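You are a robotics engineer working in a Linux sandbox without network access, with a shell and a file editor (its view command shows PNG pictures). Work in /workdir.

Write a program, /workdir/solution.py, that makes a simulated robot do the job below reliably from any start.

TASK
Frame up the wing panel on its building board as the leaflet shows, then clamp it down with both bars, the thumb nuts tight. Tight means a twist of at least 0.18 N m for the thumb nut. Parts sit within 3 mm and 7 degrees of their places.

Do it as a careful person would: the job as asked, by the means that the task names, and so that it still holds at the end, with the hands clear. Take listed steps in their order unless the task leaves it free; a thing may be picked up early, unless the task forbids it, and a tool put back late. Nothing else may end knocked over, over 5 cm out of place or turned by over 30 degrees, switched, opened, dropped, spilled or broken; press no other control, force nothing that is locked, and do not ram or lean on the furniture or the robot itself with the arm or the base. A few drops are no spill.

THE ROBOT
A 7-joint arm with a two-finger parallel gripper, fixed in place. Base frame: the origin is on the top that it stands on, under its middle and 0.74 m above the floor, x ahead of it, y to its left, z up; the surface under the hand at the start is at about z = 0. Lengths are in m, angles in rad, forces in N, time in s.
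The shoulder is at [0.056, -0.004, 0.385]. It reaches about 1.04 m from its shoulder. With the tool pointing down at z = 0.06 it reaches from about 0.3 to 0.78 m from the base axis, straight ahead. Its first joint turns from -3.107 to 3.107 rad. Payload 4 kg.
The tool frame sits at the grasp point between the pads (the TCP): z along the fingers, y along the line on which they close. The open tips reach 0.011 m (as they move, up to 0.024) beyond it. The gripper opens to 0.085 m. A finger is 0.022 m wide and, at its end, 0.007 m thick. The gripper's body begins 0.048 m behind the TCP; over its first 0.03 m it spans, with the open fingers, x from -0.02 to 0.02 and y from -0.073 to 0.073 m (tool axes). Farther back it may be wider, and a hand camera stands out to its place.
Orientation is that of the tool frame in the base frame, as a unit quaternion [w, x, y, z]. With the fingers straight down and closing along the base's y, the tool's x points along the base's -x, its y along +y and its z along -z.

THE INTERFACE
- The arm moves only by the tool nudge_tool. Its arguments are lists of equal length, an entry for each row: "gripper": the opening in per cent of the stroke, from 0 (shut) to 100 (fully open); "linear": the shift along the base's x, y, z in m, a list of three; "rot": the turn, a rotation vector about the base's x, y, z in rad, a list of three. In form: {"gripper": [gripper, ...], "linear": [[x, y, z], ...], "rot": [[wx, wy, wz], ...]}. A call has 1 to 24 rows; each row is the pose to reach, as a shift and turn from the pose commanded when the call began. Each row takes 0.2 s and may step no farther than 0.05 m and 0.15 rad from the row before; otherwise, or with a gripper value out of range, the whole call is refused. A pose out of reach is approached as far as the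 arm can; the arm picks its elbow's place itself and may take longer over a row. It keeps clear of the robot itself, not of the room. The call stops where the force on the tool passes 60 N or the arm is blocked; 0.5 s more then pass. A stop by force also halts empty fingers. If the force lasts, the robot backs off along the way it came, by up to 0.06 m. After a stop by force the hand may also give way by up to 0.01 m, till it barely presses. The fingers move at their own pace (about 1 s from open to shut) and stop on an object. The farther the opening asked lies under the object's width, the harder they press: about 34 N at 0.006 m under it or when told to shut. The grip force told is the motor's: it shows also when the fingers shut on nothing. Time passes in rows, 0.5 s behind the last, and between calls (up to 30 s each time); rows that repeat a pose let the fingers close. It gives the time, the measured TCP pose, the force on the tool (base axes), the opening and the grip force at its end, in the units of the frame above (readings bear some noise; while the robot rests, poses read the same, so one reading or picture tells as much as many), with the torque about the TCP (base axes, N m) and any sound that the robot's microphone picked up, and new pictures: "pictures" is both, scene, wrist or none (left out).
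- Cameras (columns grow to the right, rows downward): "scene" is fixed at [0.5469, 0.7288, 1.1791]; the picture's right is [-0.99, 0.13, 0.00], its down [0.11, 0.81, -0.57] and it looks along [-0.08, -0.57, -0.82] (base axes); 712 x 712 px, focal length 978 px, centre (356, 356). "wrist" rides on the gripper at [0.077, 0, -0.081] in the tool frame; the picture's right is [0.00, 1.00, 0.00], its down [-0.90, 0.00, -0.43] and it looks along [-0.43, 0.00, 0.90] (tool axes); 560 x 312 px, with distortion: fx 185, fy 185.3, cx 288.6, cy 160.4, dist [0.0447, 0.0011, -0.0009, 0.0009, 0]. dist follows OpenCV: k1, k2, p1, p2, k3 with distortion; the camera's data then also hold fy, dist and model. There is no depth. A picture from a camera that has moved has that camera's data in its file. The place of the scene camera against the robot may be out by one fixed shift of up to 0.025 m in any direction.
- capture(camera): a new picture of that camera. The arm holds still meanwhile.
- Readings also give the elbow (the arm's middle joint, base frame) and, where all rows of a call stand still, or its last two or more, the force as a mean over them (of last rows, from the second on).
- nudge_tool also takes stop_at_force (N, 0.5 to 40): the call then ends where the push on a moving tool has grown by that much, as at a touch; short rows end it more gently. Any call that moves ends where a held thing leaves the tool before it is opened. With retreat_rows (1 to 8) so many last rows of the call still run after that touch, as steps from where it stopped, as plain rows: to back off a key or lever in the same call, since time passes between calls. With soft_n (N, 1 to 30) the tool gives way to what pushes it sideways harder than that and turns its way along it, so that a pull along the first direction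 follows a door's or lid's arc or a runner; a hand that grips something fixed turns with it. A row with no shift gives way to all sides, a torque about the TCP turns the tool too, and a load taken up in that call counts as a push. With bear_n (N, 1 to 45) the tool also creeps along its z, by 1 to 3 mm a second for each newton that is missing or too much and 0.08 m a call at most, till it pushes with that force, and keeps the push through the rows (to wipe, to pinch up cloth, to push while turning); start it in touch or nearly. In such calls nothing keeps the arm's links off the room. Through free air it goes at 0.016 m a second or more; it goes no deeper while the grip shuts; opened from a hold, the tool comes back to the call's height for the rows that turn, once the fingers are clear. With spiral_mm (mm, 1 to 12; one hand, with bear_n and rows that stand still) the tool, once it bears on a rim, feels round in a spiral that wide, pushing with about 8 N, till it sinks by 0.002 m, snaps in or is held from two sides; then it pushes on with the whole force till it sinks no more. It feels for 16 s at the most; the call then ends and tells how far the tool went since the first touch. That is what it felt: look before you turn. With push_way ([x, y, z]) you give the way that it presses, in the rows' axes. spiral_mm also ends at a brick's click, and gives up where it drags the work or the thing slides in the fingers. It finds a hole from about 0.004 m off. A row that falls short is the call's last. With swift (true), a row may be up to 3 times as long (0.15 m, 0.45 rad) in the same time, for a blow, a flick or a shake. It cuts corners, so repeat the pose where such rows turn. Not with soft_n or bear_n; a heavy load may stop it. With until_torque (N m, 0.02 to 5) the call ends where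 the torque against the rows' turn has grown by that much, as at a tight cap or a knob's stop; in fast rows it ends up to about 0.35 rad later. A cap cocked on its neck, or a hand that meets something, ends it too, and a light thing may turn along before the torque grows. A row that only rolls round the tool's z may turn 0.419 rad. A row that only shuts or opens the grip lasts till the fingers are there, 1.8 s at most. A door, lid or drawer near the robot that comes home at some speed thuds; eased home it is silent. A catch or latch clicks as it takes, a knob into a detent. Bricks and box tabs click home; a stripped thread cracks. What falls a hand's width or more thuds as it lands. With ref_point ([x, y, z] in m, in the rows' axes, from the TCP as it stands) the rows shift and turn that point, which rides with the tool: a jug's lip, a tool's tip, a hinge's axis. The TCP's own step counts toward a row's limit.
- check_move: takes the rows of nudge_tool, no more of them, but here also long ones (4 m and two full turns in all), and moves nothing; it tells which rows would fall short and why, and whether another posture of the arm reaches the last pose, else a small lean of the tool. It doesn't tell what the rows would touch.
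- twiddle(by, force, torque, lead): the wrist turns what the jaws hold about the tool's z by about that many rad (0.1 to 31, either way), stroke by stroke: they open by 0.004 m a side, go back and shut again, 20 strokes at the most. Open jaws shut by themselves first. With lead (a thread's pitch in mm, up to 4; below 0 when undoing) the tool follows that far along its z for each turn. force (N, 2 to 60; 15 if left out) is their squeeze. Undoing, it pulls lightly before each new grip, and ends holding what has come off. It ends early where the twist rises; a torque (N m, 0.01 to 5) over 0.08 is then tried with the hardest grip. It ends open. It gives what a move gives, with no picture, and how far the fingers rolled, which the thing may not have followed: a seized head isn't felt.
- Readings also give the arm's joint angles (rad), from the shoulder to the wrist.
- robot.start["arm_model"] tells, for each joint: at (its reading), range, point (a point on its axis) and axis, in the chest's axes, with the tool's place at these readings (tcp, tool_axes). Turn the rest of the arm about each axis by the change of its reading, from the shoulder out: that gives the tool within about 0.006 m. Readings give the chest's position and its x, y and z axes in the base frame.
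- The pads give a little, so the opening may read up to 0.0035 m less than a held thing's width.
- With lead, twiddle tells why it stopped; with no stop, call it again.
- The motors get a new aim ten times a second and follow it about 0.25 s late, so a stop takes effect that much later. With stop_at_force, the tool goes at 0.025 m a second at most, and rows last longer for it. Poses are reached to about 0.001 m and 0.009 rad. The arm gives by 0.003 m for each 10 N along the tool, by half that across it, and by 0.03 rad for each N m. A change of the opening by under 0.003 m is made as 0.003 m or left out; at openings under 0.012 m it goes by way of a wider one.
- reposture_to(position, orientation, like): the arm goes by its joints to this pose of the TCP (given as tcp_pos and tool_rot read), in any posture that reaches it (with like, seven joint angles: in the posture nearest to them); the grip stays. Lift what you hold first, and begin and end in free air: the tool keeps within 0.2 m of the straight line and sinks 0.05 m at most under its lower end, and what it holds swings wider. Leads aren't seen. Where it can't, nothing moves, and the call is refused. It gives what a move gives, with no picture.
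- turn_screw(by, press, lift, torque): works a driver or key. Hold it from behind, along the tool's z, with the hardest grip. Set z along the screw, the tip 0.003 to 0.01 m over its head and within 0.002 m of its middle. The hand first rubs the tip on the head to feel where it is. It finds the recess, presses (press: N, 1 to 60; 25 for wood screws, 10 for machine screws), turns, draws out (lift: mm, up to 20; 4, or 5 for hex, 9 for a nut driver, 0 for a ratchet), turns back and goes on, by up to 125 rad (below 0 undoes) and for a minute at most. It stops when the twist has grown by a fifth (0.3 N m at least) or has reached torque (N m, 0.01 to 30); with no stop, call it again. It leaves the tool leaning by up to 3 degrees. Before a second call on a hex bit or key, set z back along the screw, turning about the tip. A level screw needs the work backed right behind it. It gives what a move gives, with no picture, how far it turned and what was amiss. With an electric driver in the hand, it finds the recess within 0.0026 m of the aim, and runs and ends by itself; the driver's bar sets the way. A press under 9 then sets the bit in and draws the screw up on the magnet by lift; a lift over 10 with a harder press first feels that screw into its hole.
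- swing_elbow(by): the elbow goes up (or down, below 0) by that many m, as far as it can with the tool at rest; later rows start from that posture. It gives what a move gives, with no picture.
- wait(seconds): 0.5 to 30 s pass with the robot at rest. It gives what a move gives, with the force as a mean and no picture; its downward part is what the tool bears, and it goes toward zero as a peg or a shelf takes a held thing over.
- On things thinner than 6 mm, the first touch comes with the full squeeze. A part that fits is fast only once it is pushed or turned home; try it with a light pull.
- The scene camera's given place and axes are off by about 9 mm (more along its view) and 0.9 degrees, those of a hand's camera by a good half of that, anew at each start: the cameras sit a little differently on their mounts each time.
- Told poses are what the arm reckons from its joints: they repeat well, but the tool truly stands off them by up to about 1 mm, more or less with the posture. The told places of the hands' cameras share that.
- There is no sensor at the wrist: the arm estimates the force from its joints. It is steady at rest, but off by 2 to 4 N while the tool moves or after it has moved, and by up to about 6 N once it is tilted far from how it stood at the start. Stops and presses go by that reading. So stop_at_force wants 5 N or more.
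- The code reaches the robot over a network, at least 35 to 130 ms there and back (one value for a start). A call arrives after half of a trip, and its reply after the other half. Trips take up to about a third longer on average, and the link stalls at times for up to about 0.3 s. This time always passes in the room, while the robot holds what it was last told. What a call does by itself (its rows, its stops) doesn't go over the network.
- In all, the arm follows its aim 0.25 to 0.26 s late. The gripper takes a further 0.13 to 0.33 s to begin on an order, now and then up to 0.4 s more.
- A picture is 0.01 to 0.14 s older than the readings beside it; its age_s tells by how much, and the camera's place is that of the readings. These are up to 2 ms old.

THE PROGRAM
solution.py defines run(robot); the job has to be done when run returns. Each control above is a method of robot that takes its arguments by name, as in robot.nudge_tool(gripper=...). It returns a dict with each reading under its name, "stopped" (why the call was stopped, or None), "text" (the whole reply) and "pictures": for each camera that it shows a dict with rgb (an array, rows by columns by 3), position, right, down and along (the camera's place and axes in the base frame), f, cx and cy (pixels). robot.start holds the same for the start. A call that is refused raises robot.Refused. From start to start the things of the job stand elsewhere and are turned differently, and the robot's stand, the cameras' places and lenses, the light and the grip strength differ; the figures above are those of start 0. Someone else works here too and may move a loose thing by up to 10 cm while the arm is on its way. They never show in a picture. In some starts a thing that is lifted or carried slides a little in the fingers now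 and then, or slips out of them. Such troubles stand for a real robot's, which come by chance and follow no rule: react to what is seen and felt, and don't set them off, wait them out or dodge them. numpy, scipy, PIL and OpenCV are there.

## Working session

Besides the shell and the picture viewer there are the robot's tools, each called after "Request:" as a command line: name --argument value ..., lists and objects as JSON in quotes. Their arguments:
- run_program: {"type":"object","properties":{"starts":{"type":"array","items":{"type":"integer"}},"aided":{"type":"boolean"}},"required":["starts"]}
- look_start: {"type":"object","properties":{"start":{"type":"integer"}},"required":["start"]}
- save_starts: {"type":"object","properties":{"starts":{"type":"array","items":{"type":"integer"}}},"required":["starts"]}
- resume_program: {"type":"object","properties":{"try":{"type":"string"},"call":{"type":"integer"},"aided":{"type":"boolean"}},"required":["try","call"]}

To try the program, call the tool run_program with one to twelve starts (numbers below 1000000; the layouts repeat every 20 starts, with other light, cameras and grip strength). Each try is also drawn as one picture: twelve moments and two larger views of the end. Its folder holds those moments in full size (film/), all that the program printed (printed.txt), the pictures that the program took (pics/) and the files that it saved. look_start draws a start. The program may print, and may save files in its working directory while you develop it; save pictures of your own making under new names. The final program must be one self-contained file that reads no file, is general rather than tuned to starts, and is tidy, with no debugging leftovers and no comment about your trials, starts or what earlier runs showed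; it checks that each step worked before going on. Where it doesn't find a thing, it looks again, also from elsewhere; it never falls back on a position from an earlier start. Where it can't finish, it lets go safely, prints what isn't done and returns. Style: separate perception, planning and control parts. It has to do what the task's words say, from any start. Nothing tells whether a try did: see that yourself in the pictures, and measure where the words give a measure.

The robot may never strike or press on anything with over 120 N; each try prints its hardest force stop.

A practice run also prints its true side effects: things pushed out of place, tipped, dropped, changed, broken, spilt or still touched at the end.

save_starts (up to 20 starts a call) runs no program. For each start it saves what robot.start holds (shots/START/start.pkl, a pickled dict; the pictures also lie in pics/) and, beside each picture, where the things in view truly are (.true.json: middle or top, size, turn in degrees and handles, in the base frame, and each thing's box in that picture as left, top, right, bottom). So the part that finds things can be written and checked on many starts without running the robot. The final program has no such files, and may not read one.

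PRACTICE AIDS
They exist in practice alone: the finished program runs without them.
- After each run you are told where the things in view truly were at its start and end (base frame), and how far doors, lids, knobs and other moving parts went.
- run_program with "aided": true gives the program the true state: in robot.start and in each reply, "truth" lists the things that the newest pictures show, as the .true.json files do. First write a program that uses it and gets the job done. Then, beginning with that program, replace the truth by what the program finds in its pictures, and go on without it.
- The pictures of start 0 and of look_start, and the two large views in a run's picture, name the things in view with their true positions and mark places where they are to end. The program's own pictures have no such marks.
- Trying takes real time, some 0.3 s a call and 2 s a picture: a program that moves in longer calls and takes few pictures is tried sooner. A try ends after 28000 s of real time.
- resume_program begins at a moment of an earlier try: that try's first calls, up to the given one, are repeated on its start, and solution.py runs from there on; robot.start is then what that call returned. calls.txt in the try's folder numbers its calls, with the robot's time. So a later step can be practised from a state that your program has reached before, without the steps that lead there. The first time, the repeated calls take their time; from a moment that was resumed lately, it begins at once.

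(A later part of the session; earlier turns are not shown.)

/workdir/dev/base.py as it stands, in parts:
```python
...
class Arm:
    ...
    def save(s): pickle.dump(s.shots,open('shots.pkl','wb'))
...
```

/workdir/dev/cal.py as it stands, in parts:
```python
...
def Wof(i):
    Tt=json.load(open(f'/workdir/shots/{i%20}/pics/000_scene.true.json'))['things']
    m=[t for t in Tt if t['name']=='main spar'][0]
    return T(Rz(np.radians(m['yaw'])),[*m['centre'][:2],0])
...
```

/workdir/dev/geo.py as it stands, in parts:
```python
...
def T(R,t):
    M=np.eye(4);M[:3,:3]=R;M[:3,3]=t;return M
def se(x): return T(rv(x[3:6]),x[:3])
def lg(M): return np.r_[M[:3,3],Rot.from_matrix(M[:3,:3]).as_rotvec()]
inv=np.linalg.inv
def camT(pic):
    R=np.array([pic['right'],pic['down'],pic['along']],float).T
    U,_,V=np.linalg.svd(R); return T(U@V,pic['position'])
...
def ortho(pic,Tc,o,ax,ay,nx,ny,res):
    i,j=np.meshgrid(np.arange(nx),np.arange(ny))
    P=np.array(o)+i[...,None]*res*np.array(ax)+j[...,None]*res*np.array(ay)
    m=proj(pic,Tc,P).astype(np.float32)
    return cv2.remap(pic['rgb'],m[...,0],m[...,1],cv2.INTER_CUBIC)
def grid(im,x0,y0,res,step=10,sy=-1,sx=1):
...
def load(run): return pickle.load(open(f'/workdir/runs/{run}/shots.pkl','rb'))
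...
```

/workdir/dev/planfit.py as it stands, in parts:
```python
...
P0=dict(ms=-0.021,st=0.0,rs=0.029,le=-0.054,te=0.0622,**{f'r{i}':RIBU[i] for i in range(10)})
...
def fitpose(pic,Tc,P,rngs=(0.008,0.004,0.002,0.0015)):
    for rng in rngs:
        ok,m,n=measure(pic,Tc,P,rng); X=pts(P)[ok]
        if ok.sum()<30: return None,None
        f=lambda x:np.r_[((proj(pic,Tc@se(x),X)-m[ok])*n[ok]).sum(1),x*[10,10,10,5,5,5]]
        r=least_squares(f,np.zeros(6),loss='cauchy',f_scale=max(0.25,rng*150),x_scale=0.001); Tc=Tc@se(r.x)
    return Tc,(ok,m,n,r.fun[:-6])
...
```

View /workdir/v/a.png

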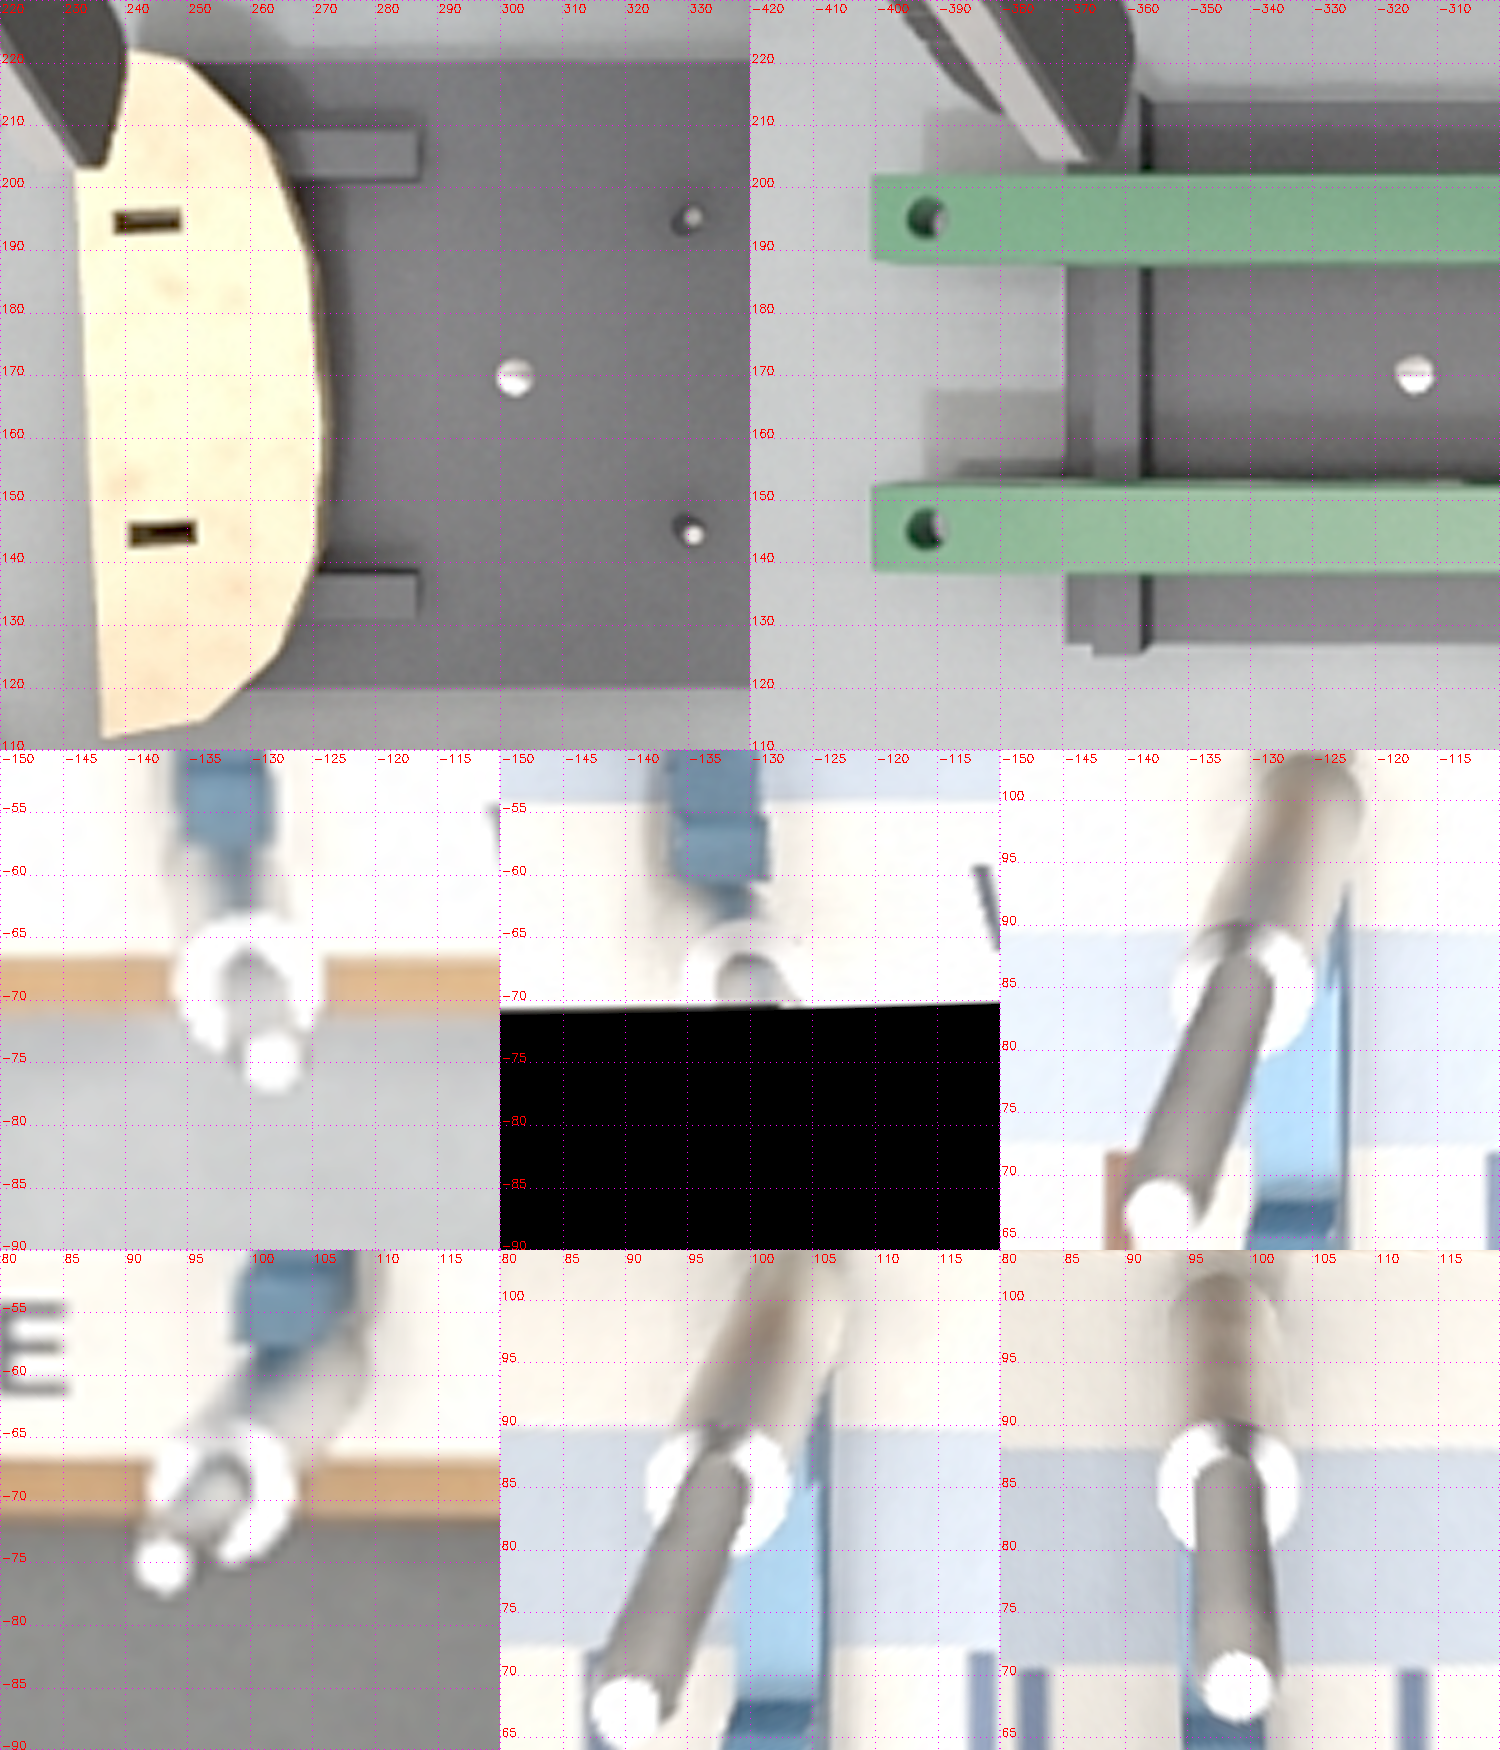

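View /workdir/v/b.png

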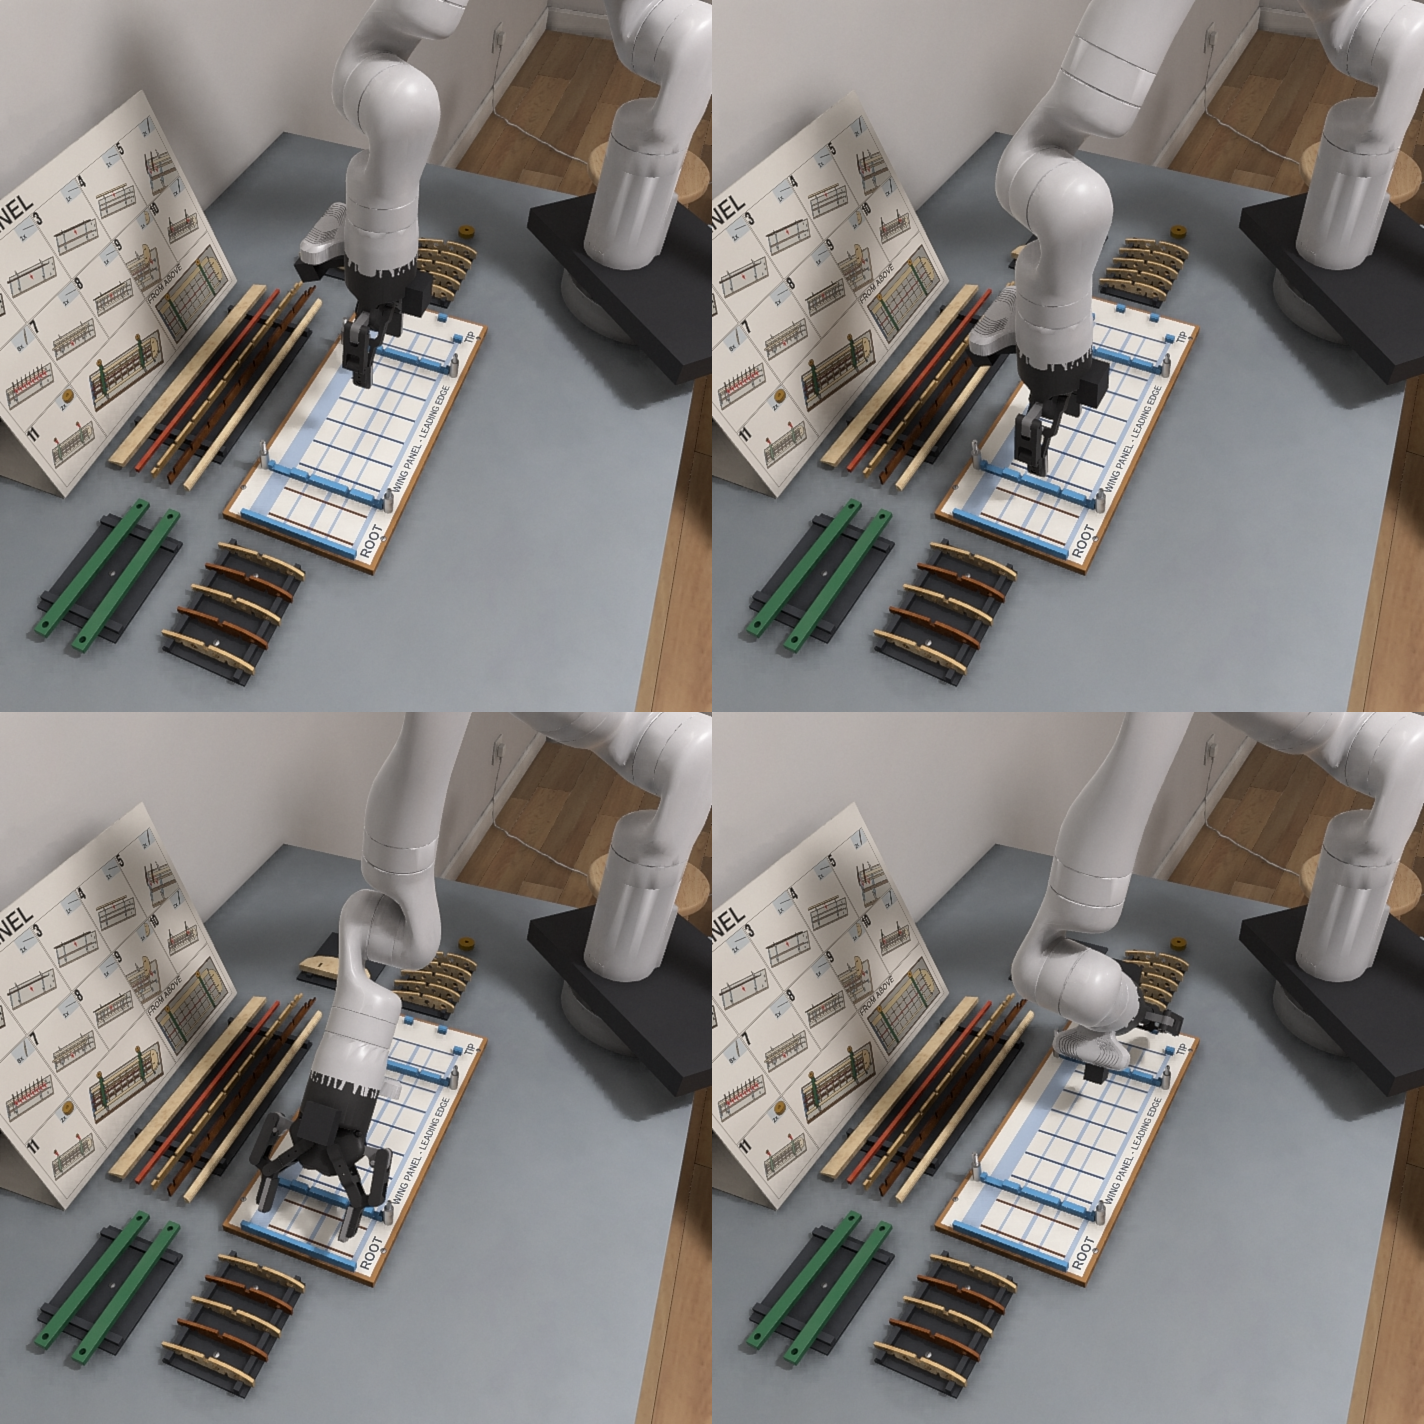

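```bash
cd /workdir/dev && cat > scn.py <<'E'
from cal import *
import planfit
def scene_pose(pic,TB):
    T0=inv(TB)@camT(pic); best=None
    for du in (-0.012,0,0.012):
      for dv in (-0.024,-0.012,0,0.012,0.024):
        Tc,o=fitpose(pic,se(np.array([du,dv,0,0,0,0]))@T0,P0,(0.008,0.004,0.002))
        if Tc is None: continue
        n=(abs(o[3])<0.3).sum()
        if best is None or n>best[0]: best=(n,Tc)
    return best
if __name__=='__main__':
    from t2 import gam
    C,TB,x=pickle.load(open('cal006.pkl','rb')); S=load('006_start6')
    n,Tc=scene_pose(S[19]['pic'],TB); print(n,1000*lg(inv(TB@Tc)@camT(S[19]['pic'])))
    o=[]
    for i in (1,3,19):
        s=S[i]; Tt=inv(T(s['R'],s['p']))@TB@Tc
        o.append(grid(gam(ortho(s['pic'],Tt,[-0.1,0,-0.2],[1,0,0],[0,0,1],550,600,0.0004)),-0.1,-0.2,0.0004,20,sy=1))
    o2=[]
    for i in (6,16):
        s=S[i]; Tt=inv(T(s['R'],s['p']))@TB@Tc
        o2.append(grid(gam(ortho(s['pic'],Tt,[-0.02 if i==6 else 0.08,-0.11,-0.2],[0,1,0],[0,0,1],550,600,0.0004)),-0.11,-0.2,0.0004,20,sy=1))
    o2.append(grid(gam(ortho(S[19]['pic'],Tc,[0.1,-0.02,0.1],[1,0,0],[0,-1,0],550,600,0.0008)),0.1,-0.02,0.0008,40))
    save('a',np.vstack([np.hstack(o),np.hstack(o2)]))
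    out=[]
    for i in range(20):
        s=pickle.load(open(f'/workdir/shots/{i}/start.pkl','rb')); TB=Wof(i)@se(np.array([0.0043,-0.1735,0,0,0,0]))
        n,Tc=scene_pose(s['pictures']['scene'],TB); out.append((s['pictures']['scene'],Tc,TB)); print(i,n,1000*(Tc[:3,3]-(inv(TB)@camT(s['pictures']['scene']))[:3,3]))
    pickle.dump(out,open('scn.pkl','wb'))
E
python3 scn.py
```

```text
356 [ -5.6005 -14.1403  18.7019  -2.261    5.0286   1.9898]
0 452 [-13.6159  11.4132  24.0325]
1 364 [-37.1825 -18.791   20.0286]
2 451 [1.3027 5.3175 2.9769]
3 338 [-21.6877 -13.4791   4.4405]
4 423 [-9.1357  9.778   9.0735]
5 357 [ -0.1126 -11.6446  -1.6393]
6 355 [-20.5713 -12.4006   1.1617]
7 372 [-2.6902  7.8691 -7.0621]
8 450 [  4.7306 -10.9761  17.0083]
9 409 [  0.6707 -15.8883  -0.4615]
10 451 [ 9.1252 -9.4678  5.1407]
11 441 [15.6208 15.4688 -6.2785]
12 451 [ -4.4845 -19.8972   6.3033]
13 431 [ 3.0365  1.3991 -6.1235]
14 376 [26.0884  7.2418  1.3158]
15 362 [-24.2077  14.7719  -0.499 ]
16 443 [ 15.2273 -16.1491   0.5384]
17 379 [13.6391 -9.1924  5.8707]
18 97 [ -23.1218   68.7063 -179.6186]
19 374 [ 24.7685 -18.6109   7.0654]
```

View /workdir/v/a.png

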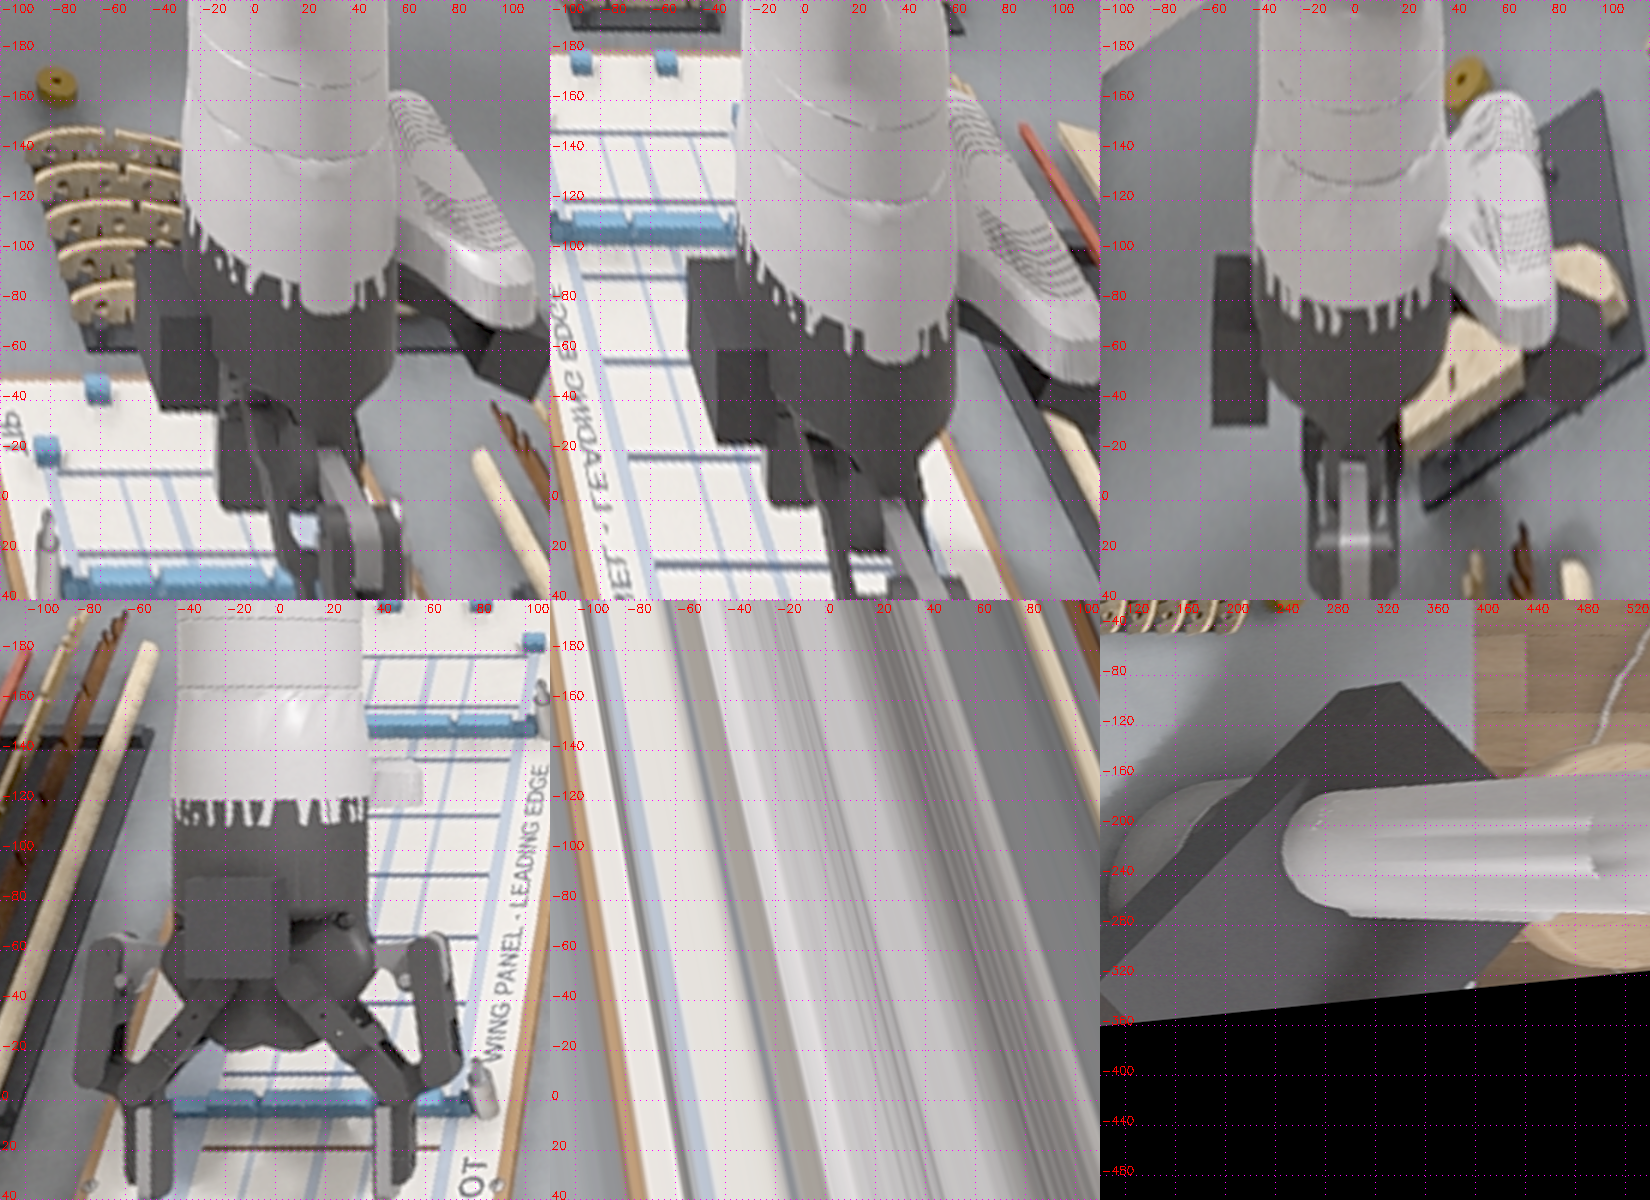

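```bash
cd /workdir; ls; ls dev runs v | head -100; cat dev/base.py; cat dev/geo.py
```

```text
dev
pics
runs
shots
solution.py
start0
tri.py
v
dev:
ba1.py
base.py
cal.py
cal004.pkl
cal006.pkl
e1.py
e2.py
e3.py
e4.py
geo.py
kin.py
planfit.py
scn.pkl
scn.py
show.py
t1.py
t2.py

runs:
002_start1
003_start7
004_start7
005_start6
006_start6

v:
a.png
b.png
c.png
d.png
m0.png
m1.png
m2.png
m3.png
m4.png
import numpy as np, pickle, os, time
from scipy.spatial.transform import Rotation as Rot
np.set_printoptions(precision=4,suppress=True,linewidth=160)
def q2R(q): return Rot.from_quat([q[1],q[2],q[3],q[0]]).as_matrix()
def rv(v): return Rot.from_rotvec(v).as_matrix()
def Rz(a): return rv([0,0,a])
class Arm:
    def __init__(s,robot):
        s.r=robot; s.last=robot.start; s.g=100.; s.shots=[]
    @property
    def p(s): return np.array(s.last['tcp_pos'],float)
    @property
    def R(s): return q2R(s.last['tool_rot'])
    def go(s,p,R=None,g=None,step=0.04,rstep=0.12,hold=0,**kw):
        if g is not None: s.g=g
        if R is None: R=s.R
        while True:
            d=np.array(p)-s.p; w=Rot.from_matrix(R@s.R.T).as_rotvec()
            n=max(1,int(np.ceil(max(np.linalg.norm(d)/step,np.linalg.norm(w)/rstep))))
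            m=min(n,24-hold)
            f=[(i+1)/n for i in range(m)]+[m/n]*hold
            s.last=s.r.nudge_tool(gripper=[s.g]*len(f),linear=[(d*k).tolist() for k in f],rot=[(w*k).tolist() for k in f],**kw)
            if s.last['stopped']: print('stopped',s.last['stopped']); return False
            if m==n: return True
    def shot(s,tag,cam='wrist'):
        r=s.r.capture(camera=cam)
        s.shots.append(dict(tag=tag,cam=cam,pic=r['pictures'][cam],p=s.p,R=s.R,width=s.last['width'],q=s.last['joint angles'],truth=r.get('truth')))
        return r
    def save(s): pickle.dump(s.shots,open('shots.pkl','wb'))
def frame(robot):
    T=robot.start['truth']
    T=T['things'] if isinstance(T,dict) else T
    m=[t for t in T if t['name']=='main spar'][0]
    return Rz(np.radians(m['yaw'])),np.array([*m['centre'][:2],0])
DOWN=np.array([[-1,0,0],[0,1,0],[0,0,-1.]])
CAM=np.array([0.077,0,-0.081])
def toolR(az,pitch=0):
    """az: direction (in W) in which the camera looks; pitch: tool tilted that way"""
    return Rz(az)@rv([0,-pitch,0])@DOWN
class Kin:
    def __init__(s,start):
        m=start['arm_model']; s.q0=np.array(m['at']); s.pt=np.array(m['point']); s.ax=np.array(m['axis']); s.ax/=np.linalg.norm(s.ax,axis=1)[:,None]
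        U,_,V=np.linalg.svd(np.array(m['tool_axes']).T); s.R0=U@V; s.p0=np.array(m['tcp']); s.c=np.array(start['chest position']); s.rng=np.array(m['range'])
    def fk(s,q):
        R=np.eye(3);t=s.c.copy();A=[];P=[]
        for i in range(7):
            A.append(R@s.ax[i]);P.append(R@s.pt[i]+t)
            r=rv(s.ax[i]*(q[i]-s.q0[i])); t=t+R@(s.pt[i]-r@s.pt[i]); R=R@r
        p=R@s.p0+t;A=np.array(A)
        return p,R@s.R0,np.vstack([np.cross(A,p-np.array(P)).T,A.T])
    def ik(s,p,R):
        best=None
        for q3 in (0,0.5,-0.5,1,-1):
          for q7 in (0,2,-2):
            q=np.array([np.arctan2(p[1],p[0]-0.06),0.8,q3,1.8,0,0.6,q7])
            for it in range(60):
                pp,RR,J=s.fk(q); e=np.r_[p-pp,Rot.from_matrix(R@RR.T).as_rotvec()]; J=J.copy(); J[:,2]=0
                d=J.T@np.linalg.solve(J@J.T+1e-4*np.eye(6),e); q=np.clip(q+d*min(1,0.4/(abs(d).max()+1e-9)),s.rng[:,0]+0.03,s.rng[:,1]-0.03)
                if np.abs(e).max()<1e-4: return q
        return None
def quat(R):
    x,y,z,w=Rot.from_matrix(R).as_quat(); return [w,x,y,z]
import numpy as np, cv2, pickle
from scipy.spatial.transform import Rotation as Rot
np.set_printoptions(precision=4,suppress=True,linewidth=170)
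def rv(v): return Rot.from_rotvec(v).as_matrix()
def Rz(a): return rv([0,0,a])
def T(R,t):
    M=np.eye(4);M[:3,:3]=R;M[:3,3]=t;return M
def se(x): return T(rv(x[3:6]),x[:3])
def lg(M): return np.r_[M[:3,3],Rot.from_matrix(M[:3,:3]).as_rotvec()]
inv=np.linalg.inv
def camT(pic):
    R=np.array([pic['right'],pic['down'],pic['along']],float).T
    U,_,V=np.linalg.svd(R); return T(U@V,pic['position'])
def proj(pic,Tc,P):
    Q=(np.asarray(P)-Tc[:3,3])@Tc[:3,:3]
    z=np.maximum(Q[...,2],1e-4)
    x=Q[...,0]/z;y=Q[...,1]/z
    k1,k2,p1,p2,k3=pic.get('dist',[0]*5) if 'dist' in pic else [0]*5
    r2=x*x+y*y;g=1+r2*(k1+r2*(k2+r2*k3))
    xd=x*g+2*p1*x*y+p2*(r2+2*x*x);yd=y*g+p1*(r2+2*y*y)+2*p2*x*y
    return np.stack([pic['f']*xd+pic['cx'],pic.get('fy',pic['f'])*yd+pic['cy']],-1)
def ortho(pic,Tc,o,ax,ay,nx,ny,res):
    i,j=np.meshgrid(np.arange(nx),np.arange(ny))
    P=np.array(o)+i[...,None]*res*np.array(ax)+j[...,None]*res*np.array(ay)
    m=proj(pic,Tc,P).astype(np.float32)
    return cv2.remap(pic['rgb'],m[...,0],m[...,1],cv2.INTER_CUBIC)
def grid(im,x0,y0,res,step=10,sy=-1,sx=1):
    im=im.copy();h,w=im.shape[:2]
    lo,hi=sorted([x0,x0+sx*w*res])
    for k in range(int(np.ceil(lo*1000/step)),int(hi*1000//step)+1):
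        i=int(round((k*step/1000-x0)/res*sx)); im[::6,max(0,min(i,w-1))]=(255,0,255); cv2.putText(im,str(k*step),(i+1,12),0,0.38,(255,0,0),1)
    lo,hi=sorted([y0,y0+sy*h*res])
    for k in range(int(np.ceil(lo*1000/step)),int(hi*1000//step)+1):
        j=int(round((k*step/1000-y0)/res*sy)); im[max(0,min(j,h-1)),::6]=(255,0,255); cv2.putText(im,str(k*step),(1,j-1),0,0.38,(255,0,0),1)
    return im
def load(run): return pickle.load(open(f'/workdir/runs/{run}/shots.pkl','rb'))
def save(name,im): cv2.imwrite(f'/workdir/v/{name}.png',im[...,::-1])
```

```bash
cd /workdir; cat dev/planfit.py; cat dev/cal.py; cat dev/scn.py; cat dev/t2.py
```

```text
from geo import *
from scipy.optimize import least_squares
from scipy.ndimage import map_coordinates, gaussian_filter1d
ZB=0.012
RIBU=-0.187+0.038*np.arange(10)
# line features: (axis, offset index, width, range)
P0=dict(ms=-0.021,st=0.0,rs=0.029,le=-0.054,te=0.0622,**{f'r{i}':RIBU[i] for i in range(10)})
WID=dict(ms=0.003,st=0.005,rs=0.003,le=0.006,te=0.022)
def samples():
    out=[]
    for i in range(10):
        for v in np.arange(-0.047,0.048,0.004):
            if min(abs(v-P0[k]) for k in('ms','st','rs'))>0.004: out.append((f'r{i}',0,v,0.003))
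    for k in ('ms','st','rs','le','te'):
        for u in np.arange(-0.183,0.152,0.004):
            if np.abs(u-RIBU).min()>0.005 and min(abs(u+0.13),abs(u-0.098))>0.008: out.append((k,1,u,WID[k]))
    return out
SM=samples()
KEY=[s[0] for s in SM];AX=np.array([s[1] for s in SM]);TT=np.array([s[2] for s in SM]);WW=np.array([s[3] for s in SM])
def pts(P):
    o=np.array([P[k] for k in KEY])
    X=np.where(AX[:,None]==0,np.c_[o,TT],np.c_[TT,o]);return np.c_[X,np.full(len(X),ZB)]
NN=np.where(AX[:,None]==0,[1.,0,0],[0,1.,0])
def measure(pic,Tc,P,rng):
    X=pts(P); g=pic['rgb'][...,0].astype(np.float32)
    g=(g/255)**1.0
    c=proj(pic,Tc,X); px=np.linalg.norm(proj(pic,Tc,X+NN*1e-3)-c,axis=1)  # px per mm
    s=np.arange(-rng,rng+1e-9,0.0001)
    tang=np.cross(NN,[0,0,1.])
    def prof(off):
        acc=0
        for t in (-0.0012,0,0.0012):
            q=proj(pic,Tc,X[:,None]+tang[:,None]*t+NN[:,None]*(s[None,:]+off[:,None])[...,None])
            acc=acc+map_coordinates(g,[q[...,1],q[...,0]],order=1,mode='nearest')
        return acc/3
    d=np.maximum(0.0006,0.0008/np.maximum(px,0.2))
    a=prof(-WW/2-d)-prof(-WW/2+d); b=prof(WW/2+d)-prof(WW/2-d)
    sc=gaussian_filter1d(a+b,4,axis=1); k=sc.argmax(1); r=np.arange(len(k))
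    kk=np.clip(k,1,len(s)-2); y0,y1,y2=sc[r,kk-1],sc[r,kk],sc[r,kk+1]
    off=s[kk]+0.0001*np.clip(0.5*(y0-y2)/(y0-2*y1+y2-1e-12),-1,1)
    h,w=g.shape
    Q=(X-Tc[:3,3])@Tc[:3,:3]
    ok=(k>0)&(k<len(s)-1)&(np.minimum(a[r,k],b[r,k])>0.03)&(np.minimum(a[r,k],b[r,k])>0.55*np.maximum(a[r,k],b[r,k]))&(c[:,0]>4)&(c[:,0]<w-5)&(c[:,1]>4)&(c[:,1]<h-5)&(px>0.5)&(Q[:,2]>0.03)&(np.hypot(Q[:,0],Q[:,1])<2*Q[:,2])
    m=proj(pic,Tc,X+NN*off[:,None]); t=proj(pic,Tc,X+NN*off[:,None]+tang*1e-3)-m; t/=np.linalg.norm(t,axis=1)[:,None]+1e-12
    return ok,m,np.c_[-t[:,1],t[:,0]]
def fitpose(pic,Tc,P,rngs=(0.008,0.004,0.002,0.0015)):
    for rng in rngs:
        ok,m,n=measure(pic,Tc,P,rng); X=pts(P)[ok]
        if ok.sum()<30: return None,None
        f=lambda x:np.r_[((proj(pic,Tc@se(x),X)-m[ok])*n[ok]).sum(1),x*[10,10,10,5,5,5]]
        r=least_squares(f,np.zeros(6),loss='cauchy',f_scale=max(0.25,rng*150),x_scale=0.001); Tc=Tc@se(r.x)
    return Tc,(ok,m,n,r.fun[:-6])
if __name__=='__main__':
    S=load('004_start7'); TB=T(Rz(-np.pi/2),[0.435-0.1725,0.174,0])
    res=[]
    for i,s in enumerate(S):
        T0=inv(TB)@camT(s['pic']); Tc,o=fitpose(s['pic'],T0,P0)
        if Tc is None: continue
        print(i,s['tag'],o[0].sum(),'med %.3f'%np.median(abs(o[3])),1000*lg(inv(T0)@Tc))
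from planfit import *
import json,sys
def Wof(i):
    Tt=json.load(open(f'/workdir/shots/{i%20}/pics/000_scene.true.json'))['things']
    m=[t for t in Tt if t['name']=='main spar'][0]
    return T(Rz(np.radians(m['yaw'])),[*m['centre'][:2],0])
def calib(S,start,ci=0):
    S=[s for s in S if s['cam']=='wrist']
    TB0=Wof(start)@se(np.array([0.0045,-0.1735,0,0,0,0]))
    x=np.zeros(16)
    model=lambda x,s: inv(TB0@se(x[6:12]))@camT(s['pic'])@se(x[:6])
    intr=lambda pic,x: dict(pic,f=pic['f']*(1+x[12]),fy=pic['fy']*(1+x[13]),cx=pic['cx']+100*x[14],cy=pic['cy']+100*x[15])
    X=pts(P0)
    for rng in (0.009,0.005,0.002,0.0015,0.0015):
        obs=[]
        for s in S:
            ok,m,n=measure(intr(s['pic'],x),model(x,s),P0,rng)
            if ok.sum()>25: obs.append((s,ok,m[ok],n[ok]))
        w=np.r_[np.full(12,10.),np.full(4,1 if ci and rng<0.003 else 1e6)]
        f=lambda x:np.concatenate([((proj(intr(s['pic'],x),model(x,s),X[ok])-m)*n).sum(1) for s,ok,m,n in obs]+[w*x])
        r=least_squares(f,x,loss='cauchy',f_scale=max(0.25,rng*150),x_scale=1e-3,max_nfev=25); x=r.x
    print(len(r.fun),'med',np.median(abs(r.fun)),'X',1000*x[:6],'B',1000*x[6:12],'K',x[12:])
    return {s['tag']:(intr(s['pic'],x),model(x,s)) for s in S},TB0@se(x[6:12]),x
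if __name__=='__main__':
    run=sys.argv[1]; st=int(run.split('start')[1])
    calib(load(run),st,1)
    C,TB,x=calib(load(run),st); pickle.dump((C,TB,x),open(f'cal{run[:3]}.pkl','wb'))
from cal import *
import planfit
def scene_pose(pic,TB):
    T0=inv(TB)@camT(pic); best=None
    for du in (-0.012,0,0.012):
      for dv in (-0.024,-0.012,0,0.012,0.024):
        Tc,o=fitpose(pic,se(np.array([du,dv,0,0,0,0]))@T0,P0,(0.008,0.004,0.002))
        if Tc is None: continue
        n=(abs(o[3])<0.3).sum()
        if best is None or n>best[0]: best=(n,Tc)
    return best
if __name__=='__main__':
    from t2 import gam
    C,TB,x=pickle.load(open('cal006.pkl','rb')); S=load('006_start6')
    n,Tc=scene_pose(S[19]['pic'],TB); print(n,1000*lg(inv(TB@Tc)@camT(S[19]['pic'])))
    o=[]
    for i in (1,3,19):
        s=S[i]; Tt=inv(T(s['R'],s['p']))@TB@Tc
        o.append(grid(gam(ortho(s['pic'],Tt,[-0.1,0,-0.2],[1,0,0],[0,0,1],550,600,0.0004)),-0.1,-0.2,0.0004,20,sy=1))
    o2=[]
    for i in (6,16):
        s=S[i]; Tt=inv(T(s['R'],s['p']))@TB@Tc
        o2.append(grid(gam(ortho(s['pic'],Tt,[-0.02 if i==6 else 0.08,-0.11,-0.2],[0,1,0],[0,0,1],550,600,0.0004)),-0.11,-0.2,0.0004,20,sy=1))
    o2.append(grid(gam(ortho(S[19]['pic'],Tc,[0.1,-0.02,0.1],[1,0,0],[0,-1,0],550,600,0.0008)),0.1,-0.02,0.0008,40))
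    save('a',np.vstack([np.hstack(o),np.hstack(o2)]))
    out=[]
    for i in range(20):
        s=pickle.load(open(f'/workdir/shots/{i}/start.pkl','rb')); TB=Wof(i)@se(np.array([0.0043,-0.1735,0,0,0,0]))
        n,Tc=scene_pose(s['pictures']['scene'],TB); out.append((s['pictures']['scene'],Tc,TB)); print(i,n,1000*(Tc[:3,3]-(inv(TB)@camT(s['pictures']['scene']))[:3,3]))
    pickle.dump(out,open('scn.pkl','wb'))
from geo import *
C,TB,x=pickle.load(open('cal006.pkl','rb'))
def gam(im): return (255*(im/255.)**0.6).astype(np.uint8)
def side(tag,u,v0,v1,z0,z1,res=0.00008,step=5):
    pic,Tc=C[tag]; return grid(gam(ortho(pic,Tc,[u,v0,z1],[0,1,0],[0,0,-1],int((v1-v0)/res+.5),int((z1-z0)/res+.5),res)),v0,z1,res,step)
def front(tag,v,u0,u1,z0,z1,res=0.00008,step=5):
    pic,Tc=C[tag]; return grid(gam(ortho(pic,Tc,[u0,v,z1],[1,0,0],[0,0,-1],int((u1-u0)/res+.5),int((z1-z0)/res+.5),res)),u0,z1,res,step)
def top(tag,z,u0,u1,v0,v1,res=0.00008,step=5):
    pic,Tc=C[tag]; return grid(gam(ortho(pic,Tc,[u0,v1,z],[1,0,0],[0,-1,0],int((u1-u0)/res+.5),int((v1-v0)/res+.5),res)),u0,v1,res,step)
if __name__=='__main__':
    save('a',np.vstack([top('comb0',0.012,-0.21,-0.09,-0.03,0.0),side('comb0b',-0.126,-0.08,0.04,0.008,0.033),side('comb0c',-0.126,-0.02,0.10,0.008,0.033),side('ribb',-0.243,-0.03,0.09,0.003,0.033)]))
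```

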